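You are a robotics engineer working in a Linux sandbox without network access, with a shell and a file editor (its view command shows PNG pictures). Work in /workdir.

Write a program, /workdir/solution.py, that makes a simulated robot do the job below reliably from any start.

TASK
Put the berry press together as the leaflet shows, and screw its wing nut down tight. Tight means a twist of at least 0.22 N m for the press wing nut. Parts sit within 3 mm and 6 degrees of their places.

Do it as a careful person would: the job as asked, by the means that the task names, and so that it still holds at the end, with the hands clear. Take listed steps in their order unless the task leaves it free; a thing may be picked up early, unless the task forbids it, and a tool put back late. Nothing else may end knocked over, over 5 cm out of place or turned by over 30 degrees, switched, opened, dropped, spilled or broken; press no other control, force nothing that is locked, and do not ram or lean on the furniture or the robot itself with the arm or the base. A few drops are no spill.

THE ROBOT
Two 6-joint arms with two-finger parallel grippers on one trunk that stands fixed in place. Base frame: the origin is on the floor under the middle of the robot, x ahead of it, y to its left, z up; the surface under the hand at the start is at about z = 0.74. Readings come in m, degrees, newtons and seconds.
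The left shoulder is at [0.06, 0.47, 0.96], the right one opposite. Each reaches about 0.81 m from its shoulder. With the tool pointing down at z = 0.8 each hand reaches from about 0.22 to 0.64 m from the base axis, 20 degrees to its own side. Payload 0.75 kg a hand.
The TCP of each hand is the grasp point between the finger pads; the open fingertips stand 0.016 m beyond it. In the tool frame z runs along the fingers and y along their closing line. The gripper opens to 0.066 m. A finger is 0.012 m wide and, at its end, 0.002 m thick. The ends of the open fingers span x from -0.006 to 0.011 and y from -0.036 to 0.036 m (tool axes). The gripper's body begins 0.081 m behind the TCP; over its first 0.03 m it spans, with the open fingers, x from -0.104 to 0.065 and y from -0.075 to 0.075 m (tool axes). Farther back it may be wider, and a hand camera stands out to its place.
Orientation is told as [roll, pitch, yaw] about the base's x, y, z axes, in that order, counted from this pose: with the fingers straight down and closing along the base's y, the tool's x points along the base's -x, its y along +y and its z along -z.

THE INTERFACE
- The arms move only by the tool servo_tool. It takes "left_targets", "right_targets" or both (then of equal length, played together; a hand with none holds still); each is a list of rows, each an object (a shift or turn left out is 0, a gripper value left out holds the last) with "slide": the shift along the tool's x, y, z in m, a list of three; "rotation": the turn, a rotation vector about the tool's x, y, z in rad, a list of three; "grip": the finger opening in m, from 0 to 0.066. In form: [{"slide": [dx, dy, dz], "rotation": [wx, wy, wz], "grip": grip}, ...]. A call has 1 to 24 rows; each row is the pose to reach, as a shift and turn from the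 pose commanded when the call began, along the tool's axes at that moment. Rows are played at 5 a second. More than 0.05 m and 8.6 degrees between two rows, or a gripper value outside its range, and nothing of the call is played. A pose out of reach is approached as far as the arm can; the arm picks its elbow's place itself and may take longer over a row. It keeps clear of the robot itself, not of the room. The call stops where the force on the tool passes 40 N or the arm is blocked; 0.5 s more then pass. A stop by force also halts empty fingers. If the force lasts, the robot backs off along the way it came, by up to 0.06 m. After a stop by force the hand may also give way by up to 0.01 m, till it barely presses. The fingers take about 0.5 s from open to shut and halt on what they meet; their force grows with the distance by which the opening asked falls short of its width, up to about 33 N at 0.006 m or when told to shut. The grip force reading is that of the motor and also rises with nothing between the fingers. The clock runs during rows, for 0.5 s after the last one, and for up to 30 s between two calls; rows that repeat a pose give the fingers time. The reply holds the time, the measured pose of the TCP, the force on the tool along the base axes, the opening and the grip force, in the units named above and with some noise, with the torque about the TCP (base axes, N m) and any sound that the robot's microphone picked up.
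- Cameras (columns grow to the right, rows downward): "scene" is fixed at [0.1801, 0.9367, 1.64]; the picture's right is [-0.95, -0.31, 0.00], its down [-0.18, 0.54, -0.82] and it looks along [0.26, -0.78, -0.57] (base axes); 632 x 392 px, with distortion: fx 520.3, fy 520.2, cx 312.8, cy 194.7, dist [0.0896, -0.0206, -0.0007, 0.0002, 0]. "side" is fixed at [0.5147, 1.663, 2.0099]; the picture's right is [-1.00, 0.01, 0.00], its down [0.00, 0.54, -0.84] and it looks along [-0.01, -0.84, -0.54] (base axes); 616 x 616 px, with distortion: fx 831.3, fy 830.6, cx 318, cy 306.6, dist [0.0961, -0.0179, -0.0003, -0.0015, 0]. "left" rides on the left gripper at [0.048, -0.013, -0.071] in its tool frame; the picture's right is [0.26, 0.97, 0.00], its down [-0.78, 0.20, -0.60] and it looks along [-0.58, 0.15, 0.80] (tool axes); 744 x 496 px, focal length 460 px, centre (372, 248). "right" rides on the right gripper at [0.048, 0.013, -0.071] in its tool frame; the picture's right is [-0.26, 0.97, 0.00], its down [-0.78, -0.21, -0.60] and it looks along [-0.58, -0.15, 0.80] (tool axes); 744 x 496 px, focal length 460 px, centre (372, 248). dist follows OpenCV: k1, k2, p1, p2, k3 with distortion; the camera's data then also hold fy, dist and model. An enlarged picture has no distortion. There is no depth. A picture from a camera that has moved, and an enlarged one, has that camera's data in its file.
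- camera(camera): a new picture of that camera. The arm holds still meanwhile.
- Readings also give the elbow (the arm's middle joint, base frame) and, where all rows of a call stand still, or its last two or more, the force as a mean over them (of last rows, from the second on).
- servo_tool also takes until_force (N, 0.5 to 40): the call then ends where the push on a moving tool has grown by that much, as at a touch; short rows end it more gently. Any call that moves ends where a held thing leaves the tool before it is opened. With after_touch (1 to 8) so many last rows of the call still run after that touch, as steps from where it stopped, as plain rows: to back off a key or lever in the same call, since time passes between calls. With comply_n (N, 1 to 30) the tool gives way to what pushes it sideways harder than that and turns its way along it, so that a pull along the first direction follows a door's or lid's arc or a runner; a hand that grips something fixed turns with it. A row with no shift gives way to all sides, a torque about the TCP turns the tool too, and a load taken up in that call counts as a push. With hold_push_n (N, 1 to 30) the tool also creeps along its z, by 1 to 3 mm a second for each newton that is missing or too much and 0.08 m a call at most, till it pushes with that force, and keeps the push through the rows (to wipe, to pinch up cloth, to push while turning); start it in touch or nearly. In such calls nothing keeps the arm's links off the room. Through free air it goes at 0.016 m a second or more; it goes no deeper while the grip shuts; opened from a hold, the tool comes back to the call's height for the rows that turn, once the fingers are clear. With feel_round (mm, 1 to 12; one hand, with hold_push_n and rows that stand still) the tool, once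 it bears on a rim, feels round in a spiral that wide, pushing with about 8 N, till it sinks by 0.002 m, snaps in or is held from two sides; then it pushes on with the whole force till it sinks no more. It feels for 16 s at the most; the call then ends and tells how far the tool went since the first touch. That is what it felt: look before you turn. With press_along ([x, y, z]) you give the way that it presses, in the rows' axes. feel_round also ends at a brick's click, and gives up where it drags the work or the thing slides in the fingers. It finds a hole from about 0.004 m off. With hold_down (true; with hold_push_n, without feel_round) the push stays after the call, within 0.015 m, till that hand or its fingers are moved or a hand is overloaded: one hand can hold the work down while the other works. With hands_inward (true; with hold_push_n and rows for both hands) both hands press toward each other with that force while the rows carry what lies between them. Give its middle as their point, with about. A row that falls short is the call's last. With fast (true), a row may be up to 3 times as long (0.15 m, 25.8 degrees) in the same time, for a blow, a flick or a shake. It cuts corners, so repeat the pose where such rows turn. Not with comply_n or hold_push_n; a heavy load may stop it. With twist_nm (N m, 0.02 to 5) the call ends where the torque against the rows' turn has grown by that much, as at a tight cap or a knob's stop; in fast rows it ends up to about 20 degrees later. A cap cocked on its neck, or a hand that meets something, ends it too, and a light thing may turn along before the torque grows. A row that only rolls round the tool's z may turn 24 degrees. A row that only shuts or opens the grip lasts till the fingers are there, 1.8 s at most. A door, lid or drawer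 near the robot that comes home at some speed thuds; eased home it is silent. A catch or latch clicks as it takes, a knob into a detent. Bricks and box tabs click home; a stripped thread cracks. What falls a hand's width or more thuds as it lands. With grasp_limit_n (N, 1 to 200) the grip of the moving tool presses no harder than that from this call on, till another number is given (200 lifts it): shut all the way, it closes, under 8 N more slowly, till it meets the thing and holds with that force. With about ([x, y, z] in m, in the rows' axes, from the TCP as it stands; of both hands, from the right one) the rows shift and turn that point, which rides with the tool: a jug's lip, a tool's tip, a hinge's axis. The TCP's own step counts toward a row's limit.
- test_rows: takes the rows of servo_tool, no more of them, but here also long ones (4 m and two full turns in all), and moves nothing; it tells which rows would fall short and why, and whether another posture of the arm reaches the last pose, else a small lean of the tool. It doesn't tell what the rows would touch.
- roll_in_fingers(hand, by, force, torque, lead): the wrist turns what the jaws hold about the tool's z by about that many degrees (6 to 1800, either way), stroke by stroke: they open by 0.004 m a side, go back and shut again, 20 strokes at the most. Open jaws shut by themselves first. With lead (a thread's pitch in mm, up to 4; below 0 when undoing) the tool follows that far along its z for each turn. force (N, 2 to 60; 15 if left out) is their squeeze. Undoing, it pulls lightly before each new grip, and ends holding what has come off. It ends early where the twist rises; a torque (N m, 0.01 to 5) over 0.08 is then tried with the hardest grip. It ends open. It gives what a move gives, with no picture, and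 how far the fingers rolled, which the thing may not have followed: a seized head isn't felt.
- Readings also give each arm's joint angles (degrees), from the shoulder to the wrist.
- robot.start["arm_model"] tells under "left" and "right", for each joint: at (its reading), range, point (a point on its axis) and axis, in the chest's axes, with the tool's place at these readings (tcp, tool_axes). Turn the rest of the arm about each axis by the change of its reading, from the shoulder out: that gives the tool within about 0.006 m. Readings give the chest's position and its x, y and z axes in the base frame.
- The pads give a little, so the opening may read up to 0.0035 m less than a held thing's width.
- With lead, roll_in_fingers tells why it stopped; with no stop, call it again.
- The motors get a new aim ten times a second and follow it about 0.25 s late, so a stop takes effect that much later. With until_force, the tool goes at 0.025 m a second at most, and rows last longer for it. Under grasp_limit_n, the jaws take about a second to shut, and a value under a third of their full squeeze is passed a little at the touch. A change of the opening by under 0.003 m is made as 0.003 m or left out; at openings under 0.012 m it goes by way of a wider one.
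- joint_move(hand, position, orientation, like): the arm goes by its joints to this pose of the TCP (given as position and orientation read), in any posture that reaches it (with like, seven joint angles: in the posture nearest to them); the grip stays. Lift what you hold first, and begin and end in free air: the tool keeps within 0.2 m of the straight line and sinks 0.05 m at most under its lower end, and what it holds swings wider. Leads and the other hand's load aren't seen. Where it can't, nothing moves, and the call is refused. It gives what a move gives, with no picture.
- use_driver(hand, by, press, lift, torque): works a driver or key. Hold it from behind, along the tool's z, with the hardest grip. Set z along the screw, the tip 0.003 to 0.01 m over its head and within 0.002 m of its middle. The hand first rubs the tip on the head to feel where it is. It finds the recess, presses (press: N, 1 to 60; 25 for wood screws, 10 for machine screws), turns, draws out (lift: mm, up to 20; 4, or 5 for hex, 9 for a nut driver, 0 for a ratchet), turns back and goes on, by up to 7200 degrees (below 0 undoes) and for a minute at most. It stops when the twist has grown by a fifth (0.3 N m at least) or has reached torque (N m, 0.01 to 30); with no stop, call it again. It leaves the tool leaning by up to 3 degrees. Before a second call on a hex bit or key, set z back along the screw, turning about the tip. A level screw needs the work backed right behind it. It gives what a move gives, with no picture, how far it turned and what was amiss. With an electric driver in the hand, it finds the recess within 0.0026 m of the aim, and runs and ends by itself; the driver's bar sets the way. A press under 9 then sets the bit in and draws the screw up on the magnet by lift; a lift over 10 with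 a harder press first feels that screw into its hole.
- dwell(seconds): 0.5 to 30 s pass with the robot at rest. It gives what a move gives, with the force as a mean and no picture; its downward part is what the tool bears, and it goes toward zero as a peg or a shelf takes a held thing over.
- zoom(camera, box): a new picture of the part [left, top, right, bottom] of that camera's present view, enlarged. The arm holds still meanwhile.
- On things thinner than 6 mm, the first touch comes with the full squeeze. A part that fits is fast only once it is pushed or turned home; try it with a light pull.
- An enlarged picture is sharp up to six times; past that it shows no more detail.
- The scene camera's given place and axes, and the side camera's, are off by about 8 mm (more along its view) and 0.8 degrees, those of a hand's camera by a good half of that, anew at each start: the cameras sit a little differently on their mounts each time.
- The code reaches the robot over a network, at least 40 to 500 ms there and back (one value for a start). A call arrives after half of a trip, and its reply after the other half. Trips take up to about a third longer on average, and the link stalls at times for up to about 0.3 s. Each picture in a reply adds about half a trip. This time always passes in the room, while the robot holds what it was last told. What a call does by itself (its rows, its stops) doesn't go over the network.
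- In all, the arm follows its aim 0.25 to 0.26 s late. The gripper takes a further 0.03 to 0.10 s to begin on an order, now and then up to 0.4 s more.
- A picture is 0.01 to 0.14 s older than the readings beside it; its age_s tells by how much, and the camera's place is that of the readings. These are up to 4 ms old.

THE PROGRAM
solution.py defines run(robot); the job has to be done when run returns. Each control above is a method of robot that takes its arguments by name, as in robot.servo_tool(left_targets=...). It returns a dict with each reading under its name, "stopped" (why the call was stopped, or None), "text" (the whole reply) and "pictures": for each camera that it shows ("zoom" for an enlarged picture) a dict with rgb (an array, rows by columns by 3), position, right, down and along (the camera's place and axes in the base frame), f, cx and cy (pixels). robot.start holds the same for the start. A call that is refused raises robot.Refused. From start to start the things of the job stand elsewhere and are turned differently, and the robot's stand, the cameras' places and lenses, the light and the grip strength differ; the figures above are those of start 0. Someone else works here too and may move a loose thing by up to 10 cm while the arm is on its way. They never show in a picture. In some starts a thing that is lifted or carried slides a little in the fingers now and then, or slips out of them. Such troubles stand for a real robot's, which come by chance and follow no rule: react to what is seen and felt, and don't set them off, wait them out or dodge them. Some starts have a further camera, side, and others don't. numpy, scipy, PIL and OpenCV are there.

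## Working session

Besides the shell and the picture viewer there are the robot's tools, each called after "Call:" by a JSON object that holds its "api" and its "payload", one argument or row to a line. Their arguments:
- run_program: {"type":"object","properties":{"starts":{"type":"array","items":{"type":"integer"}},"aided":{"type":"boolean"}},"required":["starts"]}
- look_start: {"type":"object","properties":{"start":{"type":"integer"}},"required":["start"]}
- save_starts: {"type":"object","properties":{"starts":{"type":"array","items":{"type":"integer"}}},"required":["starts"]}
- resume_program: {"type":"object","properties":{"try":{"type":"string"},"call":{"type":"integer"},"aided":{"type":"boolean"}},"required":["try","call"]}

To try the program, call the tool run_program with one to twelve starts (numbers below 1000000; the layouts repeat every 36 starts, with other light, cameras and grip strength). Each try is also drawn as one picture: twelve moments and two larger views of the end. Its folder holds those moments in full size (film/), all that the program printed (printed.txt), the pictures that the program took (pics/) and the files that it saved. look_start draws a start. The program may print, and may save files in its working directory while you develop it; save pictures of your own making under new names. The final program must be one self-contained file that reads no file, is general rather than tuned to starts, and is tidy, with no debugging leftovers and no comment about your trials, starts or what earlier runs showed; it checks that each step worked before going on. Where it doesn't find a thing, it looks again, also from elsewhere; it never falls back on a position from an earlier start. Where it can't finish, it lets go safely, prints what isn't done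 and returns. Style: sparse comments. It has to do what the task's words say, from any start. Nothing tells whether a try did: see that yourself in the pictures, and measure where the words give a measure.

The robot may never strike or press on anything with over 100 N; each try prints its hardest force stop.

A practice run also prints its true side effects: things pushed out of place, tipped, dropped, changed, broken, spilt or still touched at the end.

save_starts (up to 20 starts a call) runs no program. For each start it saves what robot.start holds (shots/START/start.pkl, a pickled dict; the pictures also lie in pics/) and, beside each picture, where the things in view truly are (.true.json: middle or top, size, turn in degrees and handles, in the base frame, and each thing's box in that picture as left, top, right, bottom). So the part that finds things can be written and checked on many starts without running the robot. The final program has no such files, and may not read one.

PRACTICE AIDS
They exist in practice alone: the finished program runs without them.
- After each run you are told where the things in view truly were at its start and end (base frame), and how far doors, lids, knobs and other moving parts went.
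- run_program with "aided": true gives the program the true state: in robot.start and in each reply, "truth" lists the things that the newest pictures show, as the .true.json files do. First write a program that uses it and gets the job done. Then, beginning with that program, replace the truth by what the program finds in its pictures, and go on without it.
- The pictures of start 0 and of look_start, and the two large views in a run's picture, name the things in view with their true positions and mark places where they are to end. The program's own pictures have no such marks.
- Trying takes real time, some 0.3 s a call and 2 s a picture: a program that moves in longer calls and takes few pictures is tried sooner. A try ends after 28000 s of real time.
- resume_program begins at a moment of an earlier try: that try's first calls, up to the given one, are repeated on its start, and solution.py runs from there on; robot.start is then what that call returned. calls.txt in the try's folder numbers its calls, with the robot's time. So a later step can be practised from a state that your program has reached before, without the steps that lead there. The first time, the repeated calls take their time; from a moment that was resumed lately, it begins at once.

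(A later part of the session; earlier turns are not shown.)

```bash
cd /workdir && cat src/h_handling.py src/z_run.py
```

```text
# ---------------------------------------------------------------- picking up and setting down

PAD = mm(3.3, 0, 9)
UNLOADED = np.zeros((0, 3))


class Grasp:
    """The tool's pose in a thing's frame, with the fingers' pads at a point of it."""

    def __init__(self, at, towards, tilt, width, spare):
        R = leaning(towards, tilt)
        self.T, self.tilt = pose(at - R @ PAD, R), tilt
        self.width, self.opening = width, min(width + 2 * spare, OPEN)
        self.release = min(width + 12 * MM, OPEN)


class Seat:
    """Where a thing is to stand.

    entry: how far above that its foot meets what guides it; aside: where it waits to be measured;
    drop: how far above it may be let go where the hand has no room; stroke: how far it is then screwed on.
    """

    def __init__(self, T, entry=0.0, aside=(0, 0, 0), drop=0.0, stroke=0.0):
        self.T, self.entry, self.aside, self.drop, self.stroke = T, entry, np.array(aside, float), drop, stroke

    def raised(self, height, turn=0.0):
        return shifted(self.T, EZ * height) @ upright((0, 0, 0), turn)


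def backed(T, distance):
    return T @ pose(-EZ * distance)


def way_out(T):
    return shifted(backed(T, 0.03), EZ * 0.008)


def merit(room, clear):
    if room < 0 or clear < 1.5 * MM:
        return -np.inf
    return -np.exp(-room / (7 * DEG)) - np.exp(-clear / (5 * MM))


class Handling(Cell):
    def best_pick(self, hand, thing, grasp, T=None):
        """The merit and the tool's pose of the best way to take a thing that stands at T."""
        T = thing.frame.world if T is None else T
        others = self.space(hand, [thing], grasp.opening, UNLOADED, [])
        others.table -= 5 * MM
        own = Space(hand, [Body(thing.shape, Frame(T))], -np.inf, grasp.opening)
        best = -np.inf, None
        for likeness in thing.likenesses():
            at = T @ likeness @ grasp.T
            way = np.array([backed(at, 0.045), backed(at, 0.022), at, shifted(at, EZ * 0.035)])
            score = merit(*others.rate(way)) if at[2, 2] < -0.3 else -np.inf
            if score > best[0] and own.rate(way[:3])[1] > 0:
                best = score, at
        return best

    def way_down(self, grip, seat, turn, drop):
        heights = np.linspace(seat.entry + 8 * MM, drop, 2 + int(seat.entry / 0.03))
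        way = [seat.raised(z, turn) @ grip for z in heights]
        way += [seat.raised(drop, turn - a) @ grip for a in np.arange(seat.stroke, 0, -0.4)[::-1]]
        return np.array([shifted(way[0], seat.aside)] + way + [way_out(way[-1])])

    def best_turn(self, hand, thing, grip, opening, seat):
        """The merit, the turn and the height of release of the best way to set a thing on its seat."""
        space = self.space(hand, [thing], opening, UNLOADED, [])
        space.table -= 5 * MM
        best = -np.inf, None, None
        for turn in np.arange(0, 2 * np.pi, 10 * DEG) if seat.stroke else thing.turns():
            for drop in np.arange(0, seat.drop + MM, 4 * MM):
                room, clear = space.rate(self.way_down(grip, seat, turn, drop))
                score = merit(room, clear) - drop / 0.08
                if score > best[0]:
                    best = score, turn, drop
                if room < 0 or clear > 12 * MM:
                    break
        return best

    def check_place(self, hand, thing, mm, deg, least):
        T, views = thing.frame.world, [hand.picture()]
        thing.cov = resting(T, mm, deg / 3 if thing.flat and tilt_of(T) < 10 * DEG else deg)
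        if not (self.see(views, [thing], least=least)
                or self.see(views + self.zooms(thing.centre, 0.12), [thing], least=least)):
            raise Lost('the %s is not where it was' % thing.name)
        return views

    def look_over(self, hand, thing, near):
        """Checks from a safe distance, on the way to a pose, that a thing still stands in its place."""
        for T in self.viewpoints(hand, thing.centre, (0.2, 0.25), (30, 45), near, [])[:1]:
            self.make_room(hand, [T])
            self.go(hand, T, OPEN)
            views = self.check_place(hand, thing, 3, 3, 0.6)
            if thing is self.hoop:
                self.scan(views, thing, resting(thing.frame.world, 0.3, 3))

    def take(self, hand, thing, grasp, rise=0.035):
        """Takes a thing and lifts it a little, unless a closer look calls for a new plan."""
        at, was = self.best_pick(hand, thing, grasp)[1], thing.frame.world
        self.make_room(hand, [at, backed(at, 0.045)])
        self.look_over(hand, thing, at)
        at = self.best_pick(hand, thing, grasp)[1]
        if at is None or np.abs(gap(was, thing.frame.world)[3:]).max() > 15 * DEG:
            return
        thing.frame.T = thing.home = at @ inv(grasp.T)
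        self.go(hand, backed(at, 0.045), grasp.opening)
        self.check_place(hand, thing, 2, 2, 0.5)
        hand.hold = grasp
        hand.glide(backed(thing.frame.world @ grasp.T, 0.02))
        self.check_place(hand, thing, 1.5, 1.5, 0.45)
        at = thing.frame.world @ grasp.T
        hand.glide(at, relax=False)
        hand.settle(apply(at, PAD), PAD, 1.0 * MM, 1.2 * MM, 3)
        hand.relax()
        hand.grip(0, 5)
        if not -4.5 * MM < hand.width - grasp.width < 2.5 * MM:
            raise Lost('the fingers missed the ' + thing.name)
        across = hand.tool.T[:3, 1]
        T = shifted(thing.frame.world, across * (across @ (apply(hand.tool.T, PAD) - apply(at, PAD))))
        thing.put(T, spread(0.7, 1), hand.tool)
        hand.held = thing
        if thing.flat:
            self.lay_flush(hand)
        if rise:
            hand.friction.load(thing.weight)
            hand.glide(shifted(hand.tool.T, EZ * rise), 0.005, free=False)
        self.feel(hand)

    def lay_flush(self, hand):
        """The pads turn a flat thing till its faces lie against them."""
        T = hand.held.frame.T
        face = T[:3, np.argmax(np.abs(T[1, :3]))]
        T = pose(PAD, rot(np.cross(face, EY) * np.sign(face[1]))) @ pose(-PAD) @ T
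        hand.held.frame.T = shifted(T, -EY * T[1, 3])
        hand.held.cov = self.loosened(hand, [0.7, 0.15, 0.7], [0.3, 1, 0.3])

    def loosened(self, hand, mm, deg):
        """The covariance of a held thing that may have shifted along, and turned about, the tool's axes."""
        back = inv(hand.held.frame.T)
        return pivoted(apply(back, PAD), back[:3, :3], mm, deg)

    def feel(self, hand):
        if not hand.holding():
            raise Lost('the %s slipped out of the fingers' % hand.held.name)

    def post(self, watcher, thing, seat, way, anew):
        """Brings a hand to where it has a good view of a thing above its seat, clear of the other's way."""
        hand, above = self.other(watcher), seat.raised(seat.entry + 11 * MM)
        point, axis = apply(above, thing.middle * 0.5) - EZ * 0.02, apply(above, np.outer([0, 1, 2], thing.middle))
        others = hand.bodies + [b for T in way[[1, len(way) // 2, -2, -1]] for b in hand.bodies_at(T)]
        options, was, back = [], watcher.tool.T, inv(self.base.frame.T)
        poses = self.viewpoints(watcher, point, (0.21, 0.27), (22, 38, 52), others=others)
        if self.space(watcher, others=others).clearance(watcher.q) > 0.02:
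            poses.append(was)
        for T in poses:
            watcher.tool.T = T
            eye, seen = watcher.camera.world[:3, 3], self.in_sight(thing, watcher.camera, watcher.lens_data)
            across = np.linalg.norm(np.cross(unit((point - eye) * [1, 1, 0]), unit(hand.tool.T[:3, 2] * [1, 1, 0])))
            score = np.sqrt(seen[0] * (20 + min(seen[1], 500))) * (0.7 + across)
            if thing.flat:
                score *= 1 - 0.5 * self.base.shape.hides(apply(back, eye), apply(back, axis), 8 * MM).mean()
            if anew:
                score *= min(0.4 + 5 * np.linalg.norm(T[:3, 3] - was[:3, 3]), 1)
            options.append((score * (1.3 if T is was else 1), T))
        watcher.tool.T = was
        best = max(options, key=first, default=(0, self.rest_pose(watcher)))[1]
        if best is not was:
            self.go(watcher, best, OPEN, polite=True)

    def in_sight(self, thing, frame, lens):
        """How much of a thing and of the base a camera would show."""
        probe = copy.copy(self.eyes[0].whole)
        probe.frame, (probe.f, probe.size, probe.centre) = frame, lens
        self.stage([probe], [thing])
        return [probe.edges(body)[4].sum() for body in (thing, self.base)]

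    def room_view(self, thing):
        """An enlarged picture from the fixed camera that has the better sight of a thing."""
        def sight(eye):
            return self.in_sight(thing, eye.frame, (4 * eye.whole.f, 4 * eye.whole.size, 4 * eye.whole.centre))[0]

        centre = thing.centre + 0.05 * unit(self.base.centre - thing.centre)
        view = max(self.eyes, key=sight).picture(centre, 0.12)
        return [view] if view else []

    def all_views(self, thing):
        return [hand.picture() for hand in self.hands] + self.room_view(thing)

    def watch(self, hand, slid, swung):
        """Measures where the held thing is, with all cameras; it may have slid or swung farther than expected."""
        thing = hand.held
        self.feel(hand)
        views, known = self.all_views(thing), thing.cov

        def trial(slid, swung, odds, **search):
            across, askew = (0.05, 0.08) if thing.flat else (0.25 * slid, 0.3 * swung)
            thing.cov = known + self.loosened(hand, [slid, across, slid], [askew, swung, askew])
            fit = self.attempt(views, [thing], **search)
            return fit.evidence(thing) - odds, fit

        best = trial(slid, swung, 0)
        for seed, wider in enumerate(((4, 4), (7, 5), (4, 10), (8, 25), (6, 6))):
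            if best[1].share(thing)[0] < 0.83:
                best = max(best, trial(*wider, 9, seed=seed), key=first)
        found = best[1].result
        for along in mm(-12, -9, -6, -3, 3, 6) if thing.flat else ():
            start = {**found, thing.frame: found[thing.frame] @ pose(EZ * along)}
            best = max(best, trial(8, 8, 9, reach=0, start=start), key=first)
        thing.cov, (share, amount) = known, best[1].share(thing)
        if share < 0.55 or amount < 12:
            raise Trouble('cannot make out the %s in the hand' % thing.name)
        self.adopt(best[1], [thing])

    def hover(self, hand, seat, anew):
        """Brings the held thing to just above the entry of its seat; gives the turn and the drop."""
        thing, height = hand.held, seat.entry + 11 * MM

        def plan():
            _, turn, drop = self.best_turn(hand, thing, inv(thing.frame.T), hand.hold.release, seat)
            if turn is None:
                raise Trouble('no way to set the %s down' % thing.name)
            return turn, drop

        turn, drop = plan()
        way = self.way_down(inv(thing.frame.T), seat, turn, drop)
        self.make_room(hand, way)
        self.go(hand, shifted(way[0], EZ * 8 * MM))
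        self.post(self.other(hand), thing, seat, way, anew)
        self.watch(hand, 1.5, 3)
        if thing.symmetry:
            turn = plan()[0]
        for _ in range(4):
            hand.glide(seat.raised(height, turn) @ inv(thing.frame.T))
            self.watch(hand, 0.5, 0.7)
            off = np.abs(gap(seat.raised(height, turn), thing.frame.world))
            if off[:3].max() < 5 * MM and off[3:].max() < 2 * DEG:
                break
        hand.glide(seat.raised(height - 6 * MM, turn) @ inv(thing.frame.T), relax=False)
        hand.settle(seat.raised(height - 6 * MM)[:3, 3], thing.frame.T[:3, 3])
        return turn, drop

    def set_down(self, hand, seat, anew=False):
        thing = hand.held
        turn, drop = self.hover(hand, seat, anew)
        for _ in range(3):
            if all(hand.lower(seat.raised(height)[:3, 3], thing.frame.T[:3, 3], pace, 0.5 * MM) < 3 * MM
                   for height, pace in ((max(seat.entry - 24 * MM, drop), 4 * MM), (drop, 8 * MM))):
                break
            hand.relax()
            self.watch(hand, 1.5, 3)
            off = gap(seat.raised(0, turn), thing.frame.world)
            self.note(hand, drop, seat)
            if (off[2] < max(seat.drop, 3 * MM) or not seat.entry) and np.hypot(*off[3:5]) < 4 * DEG:
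                break
            if off[2] > seat.entry - 0.012:
                raise Trouble('the %s does not go in' % thing.name)
            hand.lift(6 * MM)
            hand.glide(seat.raised(off[2] + 6 * MM, turn) @ inv(thing.frame.T), 0.003, free=False)
        else:
            raise Trouble('the %s does not go down' % thing.name)
        self.note(hand, drop, seat)
        if seat.stroke:
            self.watch(hand, 1, 2)
            down = gap(seat.T, thing.frame.world)[2] - 3 * MM
            poses = [seat.raised(down, turn - a) @ inv(thing.frame.T) for a in np.linspace(0, seat.stroke, 25)[1:]]
            hand.follow(hand.error.solve(poses), free=False, relax=False)
        self.let_go(hand)
        thing.put(seat.raised(0, turn - seat.stroke), spread(1, 1))

    def let_go(self, hand):
        if hand.held:
            hand.held.put(hand.held.frame.world, hand.held.cov)
        hand.held = None
        hand.friction.load(0)
        hand.relax()
        hand.grip(hand.hold.release)
        hand.glide(way_out(hand.tool.T), 0.005)
        hand.hold = None

    def note(self, *args):
        pass


# ---------------------------------------------------------------- the leaflet's steps

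def steps(press):
    """Each step's name, and what does it."""
    def staves(angles):
        for angle in angles:
            press.fill(angle)

    def hoop():
        press.check_staves()
        T = press.base.frame.T @ upright([0, 0, FLOOR + STAVE[2] - HOOP_LEDGE], np.pi / 2)
        press.fit(press.hoop, Seat(T, HOOP_LEDGE))

    def nut():
        seat = press.on_rod(NUT_SEAT + THREAD)
        seat.stroke = 90 * DEG
        press.fit(press.nut, seat)

    return [('finding the parts', press.survey),
            ('the drain grid', lambda: press.fit(press.grid, press.on_rod(FLOOR, 24 * MM))),
            ('the far staves', lambda: staves((20, 60, 340, 300))),
            ('the near staves', lambda: staves((100, 220, 180, 260, 140))),
            ('the hoop', hoop),
            ('the plate', lambda: press.fit(press.plate, press.on_rod(PLATE_SEAT, 12 * MM))),
            ('the block', lambda: press.fit(press.block, press.on_rod(BLOCK_SEAT))),
            ('the collar', lambda: press.fit(press.collar, press.on_rod(COLLAR_SEAT))),
            ('starting the wing nut', nut),
            ('screwing the wing nut tight', press.screw_down)]


def run(robot):
    press = Press(robot)
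    todo = steps(press)
    try:
        while todo:
            todo[0][1]()
            todo.pop(0)
        print('The press is put together and its wing nut is tight.')
    except Trouble as trouble:
        print('Gave up, as %s. Not done: %s.' % (trouble, ', '.join(name for name, _ in todo)))
    press.withdraw()
```

```bash
cd /workdir && cat src/b_fit.py exp/full.py exp/trace.py off.py tmp/snapcell.py
```

```text
# ---------------------------------------------------------------- fitting shapes to pictures

class Fit:
    """Moves free frames, each with a prior covariance, till the bodies' edges meet the pictures'."""

    def __init__(self, views, free):
        self.views, self.frames = views, list(free)
        self.prior = [f.T.copy() for f in self.frames]
        self.info = np.zeros((6 * len(free),) * 2)
        for i, f in enumerate(self.frames):
            self.info[6 * i:6 * i + 6, 6 * i:6 * i + 6] = np.linalg.inv(free[f])
        self.cov = np.linalg.inv(self.info)
        self.support, self.result = {}, {}

    def offset(self):
        return np.concatenate([gap(T, f.T) for T, f in zip(self.prior, self.frames)])

    def move(self, d):
        for i, f in enumerate(self.frames):
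            f.T = f.T @ step(d[6 * i:6 * i + 6])

    def sample(self, reach):
        rows, self.groups, n = [], [], 0
        for view in self.views:
            for body in view.bodies:
                _, X, uv, normal, w, gain = view.edges(body)
                if len(X) < 4:
                    continue
                J = np.zeros((len(X), len(self.info)))
                for i, f in enumerate(self.frames):
                    sign = int(body.frame.within(f)) - int(view.frame.within(f))
                    if sign:
                        R, o = f.world[:3, :3], f.world[:3, 3]
                        J[:, 6 * i:6 * i + 6] = sign * np.c_[gain @ R, np.cross(X - o, gain) @ R]
                rows.append((J, w, view.profiles(uv, normal, reach)))
                self.groups.append((view, body, slice(n, n + len(X))))
                n += len(X)
        return [np.concatenate(c) for c in zip(*rows)] if rows else None

    @staticmethod
    def peaks(E):
        """Where each profile has a crest, to a fraction of a pixel, and how clear it is."""
        left, mid, right = E[:, :-2], E[:, 1:-1], E[:, 2:]
        crest = (mid >= left) & (mid > right)
        where = np.arange(1, E.shape[1] - 1) - E.shape[1] // 2
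        where = where + np.clip(0.5 * (left - right) / (left - 2 * mid + right - 1e-9), -0.5, 0.5)
        floor = max(0.012, 1.6 * np.percentile(E, 30))
        return where, np.where(crest, np.clip((mid - floor) / (mid + 1.5 * floor), 0, 1), 0)

    def search(self, reach, tries=400, rounds=7, seed=0):
        """A randomised search within reach pixels for the pose that explains the most edges."""
        got = self.sample(reach + 1)
        if got is None:
            return
        J, w, E = got
        rng, off = np.random.default_rng(seed), self.offset()
        doubts = self.doubts(J)
        telling = np.minimum(4 * doubts / min(reach, doubts.max()), 1) ** 2
        pick = rng.permutation(np.flatnonzero(rng.random(len(J)) < telling))[:900]
        J, w = J[pick], w[pick] * min(1, 500 / w[pick].sum())
        clear = self.peaks(E[pick])[1].astype(np.float32)
        rows = np.arange(len(J)) * (2 * reach + 3) + reach + 1

        def smoothed(width):
            k = np.arange(-int(3 * width) - 1, int(3 * width) + 2)
            out = np.zeros_like(clear)
            wide = np.pad(clear, ((0, 0), (-k[0], k[-1])))
            for i, g in enumerate(np.exp(-0.5 * (k / width) ** 2)):
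                np.maximum(out, wide[:, i:i + clear.shape[1]] * np.float32(g), out=out)
            mean = out.mean(1, keepdims=True)
            return np.pad((out - mean) * w[:, None], ((0, 0), (1, 1))).ravel()

        def score(D, table):
            at = np.clip(np.rint(D @ J.T), -reach - 1, reach + 1).astype(np.int32) + rows
            return table[at].sum(1) - 1.0 * (((D + off) @ self.info) * (D + off)).sum(1)

        M = J.T @ J / len(J)

        def draw(n, pixels):
            L = np.linalg.cholesky(np.linalg.inv(self.info + M / pixels ** 2))
            return rng.standard_normal((n, len(off))) @ L.T

        width = max(reach / 7, 1.2)
        D = np.r_[np.zeros((1, len(off))), draw(3 * tries, reach / 3), draw(tries, reach / 6)]
        for _ in range(rounds):
            best = D[np.argsort(-score(D, smoothed(width)))[:tries // 12]]
            D = np.r_[best, np.repeat(best, 12, 0) + draw(12 * len(best), 0.55 * width)]
            width = max(0.75 * width, 1.0)
        self.move(D[np.argmax(score(D, smoothed(1.0)))])

    def polish(self, widths=(2.5, 1.6, 1.1, 0.8)):
        got = self.sample(int(2 * widths[0]) + 2)
        if got is None:
            return
        J, w, E = got
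        where, clear = self.peaks(E)
        d, off = np.zeros(len(self.info)), self.offset()
        for width in np.repeat(widths, 3):
            miss = where - (J @ d)[:, None]
            like = clear * np.exp(-0.5 * (miss / width) ** 2)
            total = like.sum(1)
            k = w * total / (total + 0.12)
            for _, _, part in self.groups:
                k[part] /= np.sqrt(1 + k[part].sum() / 150)
            H = (J.T * k) @ J + self.info
            pull = (like * miss).sum(1) / (total + 1e-9)
            d += np.linalg.solve(H, J.T @ (k * pull) - self.info @ (d + off))
        self.move(d)
        self.cov = np.linalg.inv(H)
        met = (clear * (np.abs(where - (J @ d)[:, None]) < 1.0)).max(1) > 0.1
        self.support = {(view, body): (float(w[part] @ met[part] / w[part].sum()), w[part].sum())
                        for view, body, part in self.groups}

    def doubts(self, J):
        """How many pixels the edges may lie from where they are expected."""
        return 3 * np.sqrt((J @ self.cov * J).sum(1))

    def run(self, reach=None, seed=0):
        if reach is None:
            got = self.sample(1)
            reach = min(max([np.percentile(self.doubts(got[0][part]), 80) for *_, part in self.groups], default=0), 90)
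        while reach > 5:
            self.search(int(reach), seed=seed)
            reach /= 3.5
        self.polish()
        self.polish((1.2, 0.8))
        return self

    def share(self, body=None):
        """The share of the expected edges that was found, and their amount."""
        got = [found for (_, seen), found in self.support.items() if body in (None, seen)]
        amount = sum(n for _, n in got)
        return (sum(s * n for s, n in got) / amount if amount else 0.0), amount

    def evidence(self, body):
        share, amount = self.share(body)
        return amount * (share - 0.4)

    def covariance(self, frame):
        i = 6 * self.frames.index(frame)
        return self.cov[i:i + 6, i:i + 6]


def distinct(options, count, apart):
    """The best of some rated poses, without those that are much like a better one."""
    chosen = []
    for score, T in sorted(options, key=first, reverse=True):
        if all((np.abs(gap(T, other)) > [apart] * 3 + [0.2] * 3).any() for _, other in chosen):
            chosen.append((score, T))
        if len(chosen) == count:
            break
    return chosen


class Finder:
    """Looks for a shape anywhere on a plane in one view, by the direction of edges that no known body explains."""

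    WAYS = 8

    def __init__(self, view, middle, spacing, known=()):
        self.view, self.middle, self.spacing = view, middle, spacing
        slack = np.clip(0.65 * spacing * view.f / view.project(middle)[1], 1, 12)
        unexplained = np.ones(view.image.shape[:2], np.uint8)
        for body in known:
            for u, v in np.rint(view.edges(body)[2]):
                cv2.circle(unexplained, (int(u), int(v)), 3, 0, -1)
        level = 8 * (cv2.blur(view.image, (11, 11)) + 40)
        gx, gy = (cv2.Sobel(view.image, -1, i, 1 - i) / level for i in (1, 0))
        strength = []
        for a in np.arange(self.WAYS) * np.pi / self.WAYS:
            slope = gx * np.float32(np.cos(a)) + gy * np.float32(np.sin(a))
            grey = slope.mean(2)
            strength.append(np.sqrt(grey ** 2 + 1.5 * ((slope - grey[..., None]) ** 2).sum(2)))
        floor = max(0.012, 1.6 * np.percentile(strength[0], 30))
        size = 2 * int(slack + 0.5) + 1
        disc = cv2.getStructuringElement(cv2.MORPH_ELLIPSE, (size, size))
        maps = []
        for s, across in zip(strength, np.roll(strength, self.WAYS // 2, 0)):
            clear = np.clip((s - floor) / (s + 1.5 * floor), 0, 1) * (s * s / (s * s + across ** 2 + 1e-9)) ** 3
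            near = cv2.GaussianBlur(cv2.dilate(clear.astype(np.float32) * unexplained, disc), (0, 0), 0.5 * slack)
            maps.append(np.pad(near - 0.7 * cv2.blur(near, (7 * size, 7 * size)), 1))
        self.maps = np.array(maps)

    def scores(self, shape, T, shifts, samples=120):
        view = self.view
        bare = copy.copy(view)
        bare.bodies, bare.screens = [Body(shape, Frame(T))], []
        _, X, _, normal, w, _ = bare.edges(bare.bodies[0], whole=True)
        if len(X) < 10:
            return np.zeros(len(shifts))
        pick = np.random.default_rng(0).permutation(len(X))[:samples]
        way = np.rint(np.arctan2(normal[pick, 1], normal[pick, 0]) * self.WAYS / np.pi).astype(int) % self.WAYS
        back = inv(view.frame.world)
        C = apply(back, X[pick]).astype(np.float32) + (shifts @ back[:3, :3].T).astype(np.float32)[:, None]
        scale = view.f / np.maximum(C[..., 2], 1e-3)
        u, v = (np.clip(C[..., i] * scale + view.centre[i] + 1.5, 0, view.size[i] + 1).astype(int) for i in (0, 1))
        return self.maps[way, v, u] @ w[pick] / w[pick].sum()

    def best(self, shape, rests, radius, count=4):
        """The likeliest poses in sight: each of rests, shifted on the plane to within radius of the middle."""
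        view, spacing = self.view, self.spacing
        tile = np.arange(-10, 10) * spacing
        shifts = np.stack(np.meshgrid(tile, tile, [0.0]), -1).reshape(-1, 3)
        n, found = int(radius / (20 * spacing) + 0.5), []
        for i, j in np.ndindex(2 * n + 1, 2 * n + 1):
            d = np.array([i - n, j - n, 0]) * 20 * spacing
            centres = self.middle + d + shifts + apply(rests[0], (shape.low + shape.high) / 2)
            uv, depth = view.project(centres)
            inside = (np.linalg.norm(d + shifts, axis=1) < radius) & (depth > 0.05) & view.inside(uv)
            inside[inside] = ~view.hidden((centres + 0.1 * unit(view.frame.world[:3, 3] - centres))[inside])
            if inside.any():
                for rest in rests:
                    T = shifted(rest, self.middle + d)
                    scores = self.scores(shape, T, shifts[inside])
                    found.append((scores.max(), shifted(T, shifts[inside][scores.argmax()])))
        return distinct(found, count, 4 * spacing)

_steps_fit = Job.fit
def _fit(self, thing, seat):
    _steps_fit(self, thing, seat)
    self.count = getattr(self, 'count', 0) + 1
    snap(self, '%02d' % sum(t.placed for t in self.things))
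Job.fit = _fit
wrap_method(Press, 'nudge', lambda c, r, t, h: note('nudged', h.name))
wrap_method(Press, 'sits', lambda c, r, t, th, seat: th is c.nut and note('SITS', r, th.name, in_base(c, th), truth_of(c, th)))
wrap_method(Job, 'find', lambda c, r, t, th, seat: note('FOUND', th.name, in_base(c, th), truth_of(c, th)))

def run(robot):
    import traceback
    t0 = _time.time()
    press = begin(robot, Press, RESUME)
    todo = steps(press)
    if RESUME:
        n = sum(t.placed for t in press.things)
        if n < 10:
            order = (20, 60, 340, 300, 100, 220, 180, 260, 140)[max(n - 1, 0):]
            todo = todo[1:2] * (n == 0) + [('staves', lambda: [press.fit(press.next_stave(), press.socket(a)) for a in order])] + todo[4:]
        else:
            todo = todo[n - 6:]
    try:
        while todo:
            todo[0][1]()
            if todo[0][0].startswith('finding'): snap(press, '00')
            todo.pop(0)
        print('DONE', in_base(press, press.nut), truth_of(press, press.nut))
    except Trouble as trouble:
        print('Gave up, as %s. Not done: %s.' % (trouble, ', '.join(name for name, _ in todo)))
        snap(press, 'end')
    except Exception:
        print('CRASH', traceback.format_exc())
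        snap(press, 'end')
    press.withdraw()
    print('real %.0f s, robot %.0f s, calls %d' % (_time.time() - t0, Trace.t, Trace.calls))
RESUME = None


# ---- dev tracer
import pickle, time as _time, sys as _sys
np.set_printoptions(precision=2, suppress=True, linewidth=200)
class Trace:
    start_path = None; dump = ('watch',); n = 0; calls = 0; truth = {}; t = 0; save = True; verbose = False; cell = None
_out = open('trace.txt', 'w')
def note(*a):
    print('[%d %.0fs]' % (Trace.calls, Trace.t), *a, file=_out, flush=True)
def fmt(d): return '(%s | %s)' % (' '.join('%.1f' % (x / MM) for x in d[:3]), ' '.join('%.1f' % (x / DEG) for x in d[3:]))
def overlay(view):
    im = view.rgb[..., ::-1].copy()
    cols = [(0, 255, 0), (255, 255, 0), (255, 0, 255), (0, 255, 255), (255, 128, 0)]
    for k, b in enumerate(view.bodies):
        for u in view.edges(b)[2]: cv2.circle(im, (int(u[0] * 16), int(u[1] * 16)), 9, cols[k % 5], -1, cv2.LINE_AA, 4)
    return im
class Spy:
    def __init__(s, robot): s.r = robot; s.start = robot.start; s.Refused = robot.Refused; s.take(robot.start)
    def take(s, r):
        Trace.t = r.get('time_s', Trace.t)
        if r.get('truth'):
            Trace.last = r['truth']
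            for t in r['truth']: Trace.truth[t['name']] = t
    def __getattr__(s, name):
        f = getattr(s.r, name)
        def g(**k):
            Trace.calls += 1
            r = f(**k); s.take(r)
            if r.get('stopped'): note('STOPPED', name, r['stopped'])
            txt = r.get('text', '')
            for line in txt.split('\n'):
                if any(w in line.lower() for w in ('sound', 'heard', 'thud', 'click', 'crack', 'slid', 'left the')): note('TEXT', line)
            return r
        return g
def owner(cell, frame):
    for h in cell.hands:
        if frame is h.camera or frame is h.tool: return h.name
    for e in cell.eyes:
        if frame is e.frame: return e.name
    for t in cell.things:
        if frame is t.frame: return t.name
    return '?'
_attempt, _adopt, _see, _watch = Cell.attempt, Cell.adopt, Cell.see, Handling.watch
def attempt(self, views, subjects, *a, **k):
    fit = _attempt(self, views, subjects, *a, **k)
    Trace.fits.append(fit)
    return fit
def adopt(self, fit, subjects):
    Trace.chosen = fit
    _adopt(self, fit, subjects)
def traced(self, call, caller, subjects, args):
    frames = [h.tool for h in self.hands] + [e.frame for e in self.eyes] + [t.frame for t in subjects]
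    before = [f.T.copy() for f in frames]; t0 = _time.time()
    pre = state(self); Trace.fits, Trace.chosen = [], None
    try:
        return call()
    finally:
        if Trace.fits:
            fit, views = Trace.chosen, Trace.fits[0].views
            Trace.n += 1
            if Trace.save and (fit is None or caller in Trace.dump):
                pickle.dump((pre, [(owner(self, v.frame), cv2.imencode('.png', v.rgb)[1], v.f, v.centre) for v in views], [self.things.index(t) for t in subjects], (caller, args), getattr(Trace, 'last', []), fit and state(self)), open('see%03d.pkl' % Trace.n, 'wb'))
            moved = ['%s%s' % (owner(self, f), fmt(gap(b, f.T))) for f, b in zip(frames, before) if np.abs(f.T - b).max() > 1e-9]
            sh = 'FAILED' if fit is None else ' '.join('%s/%s:%.2f(%d)' % (owner(self, v.frame)[:2], owner(self, b.frame)[-5:], s, n) for (v, b), (s, n) in fit.support.items())
            extra = ''
            if caller == 'watch':
                th = subjects[0]
                extra = 'EV %s pick %s %s' % ([int(f.evidence(th)) for f in Trace.fits], fit and Trace.fits.index(fit), err_of(self, th))
            note('see#%d' % Trace.n, caller, sh, '>', ' '.join(moved), extra, '%.1fs' % (_time.time() - t0))
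            if Trace.save:
                for v in views: cv2.imwrite('v%03d_%s.jpg' % (Trace.n, owner(self, v.frame)), overlay(v), [1, 88])
def see(self, views, subjects=(), *a, **k):
    return traced(self, lambda: _see(self, views, subjects, *a, **k), _sys._getframe(1).f_code.co_name, subjects, (a, k))
def watch(self, hand, mm, deg):
    return traced(self, lambda: _watch(self, hand, mm, deg), 'watch', [hand.held], (mm, deg))
Trace.fits = []
Cell.attempt, Cell.adopt, Cell.see, Handling.watch = attempt, adopt, see, watch
def err_of(cell, thing, truth=None):
    D = inv(cell.base.frame.T) @ thing.frame.world
    c = apply(D, thing.middle)
    cands = [t for t in (getattr(Trace, 'last', []) if truth is None else truth) if thing.name in t['name']]
    if not cands: return 'no truth'
    t = min(cands, key=lambda t: np.linalg.norm(np.array(t['centre']) - [.53, -.05, .74] - c))
    e = (c - (np.array(t['centre']) - [.53, -.05, .74])) / MM
    return 'ERR %.1f %.1f %.1f yaw %.1f tilt %.1f/%s' % (*e, wrap(yaw_of(D) / DEG - t['yaw'], 180) if thing.symmetry else 0, tilt_of(D) / DEG, t['tilt'])
def in_base(cell, thing):
    D = inv(cell.base.frame.T) @ thing.frame.world
    return 'xyz %s yaw %.1f tilt %.1f' % (np.round(D[:3, 3] * 1000, 1), yaw_of(D) / DEG, tilt_of(D) / DEG)

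def _note(self, hand, height, seat):
    if not isinstance(seat, Seat):
        return note('STROKE', hand.name[0], 't%.0f a%.0f pried %.1f Mz %.2f' % (hand.hold.tilt / DEG, height / DEG, seat / MM, hand.torque @ hand.tool.T[:3, 2]), in_base(self, self.nut)[14:], truth_of(self, self.nut)[:34])
    note('   lower to %.0f:' % (height / MM), fmt(gap(seat.T, hand.held.frame.world)), 'F', hand.force, 'w %.1f' % (hand.width / MM), 'load %.1f' % hand.friction.x[24])
Handling.note = _note
def wrap_method(cls, name, after=None):
    f = getattr(cls, name)
    def g(self, *a, **k):
        t0 = _time.time()
        r = f(self, *a, **k)
        if after: after(self, r, _time.time() - t0, *a, **k)
        return r
    setattr(cls, name, g)
wrap_method(Hand, 'grip', lambda h, r, t, w, *a: note('grip', h.name, '%.0f -> %.1f' % (w / MM, r / MM), h.squeeze, 'q', np.round(h.q / DEG)))
wrap_method(Job, 'plan', lambda c, r, t, th, seat: note('plan', th.name, r[0].name, 'tilt %.0f' % (r[1].tilt / DEG), 'direct' if r[2] is seat else 'via %s yaw %.0f' % (r[2].T[:2, 3], yaw_of(r[2].T) / DEG), '%.1fs' % t))
wrap_method(Job, 'sits', lambda c, r, t, th, seat: note('SITS', r, th.name, in_base(c, th), truth_of(c, th)))
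def truth_of(cell, thing):
    c = thing.centre - cell.base.frame.T[:3, 3]
    c = cell.base.frame.T[:3, :3].T @ c
    cands = [t for t in getattr(Trace, 'last', []) if thing.name in t['name']]
    if not cands: return 'no truth'
    t = min(cands, key=lambda t: np.linalg.norm(np.array(t['centre']) - [.53, -.05, .74] - c))
    return 'TRUE %s yaw %s tilt %s; believed %s' % (np.round((np.array(t['centre']) - [.53, -.05, .74]) * 1000), t['yaw'], t['tilt'], np.round(c * 1000, 1))

HAND_KEYS = ('angles', 'width', 'squeeze', 'force', 'torque', 'q', 'aim')
def state(cell):
    return copy.deepcopy(dict(calls=Trace.calls, n=Trace.n, table=cell.table, start=Trace.start_path,
             hands=[dict(ex=h.error.x, eP=h.error.P, el=h.error.last, fx=h.friction.x, fP=h.friction.P, cam=h.camera.T,
                         held=h.held and cell.things.index(h.held), hold=h.hold and vars(h.hold), **{k: getattr(h, k) for k in HAND_KEYS}) for h in cell.hands],
             eyes=[(e.frame.T, e.cov) for e in cell.eyes],
             things=[(t.name, t.frame.T, t.cov, t.placed) for t in cell.things], extra=getattr(cell, 'extra', None)))
def snap(cell, tag):
    pickle.dump(state(cell), open('snap_%s.pkl' % tag, 'wb'))
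    note('SNAP', tag, 'call', Trace.calls)
def begin(robot, cls, path=None):
    import os
    if path is None:
        Trace.start_path = None
        pickle.dump(dict(robot.start), open('start.pkl', 'wb'))
        return cls(Spy(robot))
    s = pickle.load(open(path, 'rb'))
    Trace.start_path = s['start'] or os.path.join(os.path.dirname(path), 'start.pkl')
    spy = Spy(robot); spy.start = pickle.load(open(Trace.start_path, 'rb'))
    cell = cls(spy)
    restore(cell, s)
    return cell
def restore(cell, s):
    Trace.calls, Trace.n, cell.table, cell.extra = s['calls'], s['n'], s['table'], s['extra']
    if len(s['things']) > len(cell.things):
        cell.rack.cov = spread(1, 1); cell.unpack()
    for t, (name, T, cov, placed) in zip(cell.things, s['things']):
        t.frame.T, t.cov, t.placed = T, cov, placed
    for e, (T, cov) in zip(cell.eyes, s['eyes']): e.frame.T, e.cov = T, cov
    for h, d in zip(cell.hands, s['hands']):
        h.error.x, h.error.P, h.error.last, h.friction.x, h.friction.P, h.camera.T = (d[k] for k in ('ex', 'eP', 'el', 'fx', 'fP', 'cam'))
        if len(h.friction.x) == 24: h.friction.x, h.friction.P = np.r_[h.friction.x, 0], np.pad(h.friction.P, (0, 1))
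        for k in HAND_KEYS: setattr(h, k, d[k])
        for finger, side in zip(h.fingers, (1, -1)): finger.frame.T = pose(EY * side * h.width / 2)
        h.refresh()
        if d['held'] is not None:
            h.held = cell.things[d['held']]; h.held.frame.parent = h.tool
        if d['hold']:
            h.hold = Grasp.__new__(Grasp); vars(h.hold).update(d['hold'])
def _slide(h, r, t, target, point=(0, 0, 0), *a, **k):
    if Trace.slides: note('      slide miss', np.round((apply(h.tool.T, point) - target) / MM, 1), 'z %.1f' % ((apply(h.tool.T, point)[2] - TABLE) / MM), 'F', h.force, 'w %.1f' % (h.width / MM))
Trace.slides = False
wrap_method(Hand, 'slide', _slide)

_print = print
def print(*a, **k):
    if 'file' not in k: note('PRINT', *a)
    _print(*a, **k)
# offline cell from true places
exec(open('/workdir/dev.py').read())
class R:
    def __init__(s,i): s.start=pickle.load(open(f'/workdir/shots/{i}/start.pkl','rb'))
def truths(i):
    out={}
    for f in glob.glob(f'/workdir/shots/{i}/pics/*.true.json'):
        d=json.load(open(f))
        for t in (d if isinstance(d,list) else d.get('things',[])): out[t['name']]=t
    return out
def park(cell,h): h.read(cell.rest_pose(h))
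def offline(i,cls=None):
    cell=(cls or Handling)(R(i))
    cell.base.put(upright([.53,-.05,.74]),spread(1,1)); cell.rack.put(upright([.55,.22,.74]),spread(1,1)); cell.unpack()
    tr=truths(i)
    for t in cell.parts:
        k=[v for n,v in tr.items() if t.name in n]
        if k: t.put(upright([*k[0]['centre'][:2],.74],k[0]['yaw']*DEG),spread(1,1))
    for h in cell.hands: park(cell,h)
    return cell
import os
os.chdir('/workdir/tmp')
import sys; sys.path.insert(0,'/workdir')
exec(open('/workdir/off.py').read())
exec(open('/workdir/exp/trace.py').read())
print=_print
class Dummy: 
    start={}; Refused=Exception
def load(path,cls=None): return begin(Dummy(),cls or Press,path)
def load_see(path,cls=None,after=True):
    pre,vs,subs,a,k,post=pickle.load(open(path,'rb'))
    s=(post if after and post else pre)
    start=s['start'] or os.path.join(os.path.dirname(path),'start.pkl')
    spy=Dummy(); spy.start=pickle.load(open(start,'rb'))
    cell=(cls or Press)(spy); restore(cell,s)
    views=[]
    for name,png,f,c in vs:
        o=[x for x in cell.hands+cell.eyes if x.name==name][0]
        v=View(dict(rgb=cv2.imdecode(png,1),f=f,cx=c[0]+.5,cy=c[1]+.5,position=[0,0,0],right=EX,down=EY,along=EZ),getattr(o,'camera',None) or o.frame)
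        views.append(v)
    return cell,views,[cell.things[i] for i in subs],a,k
```

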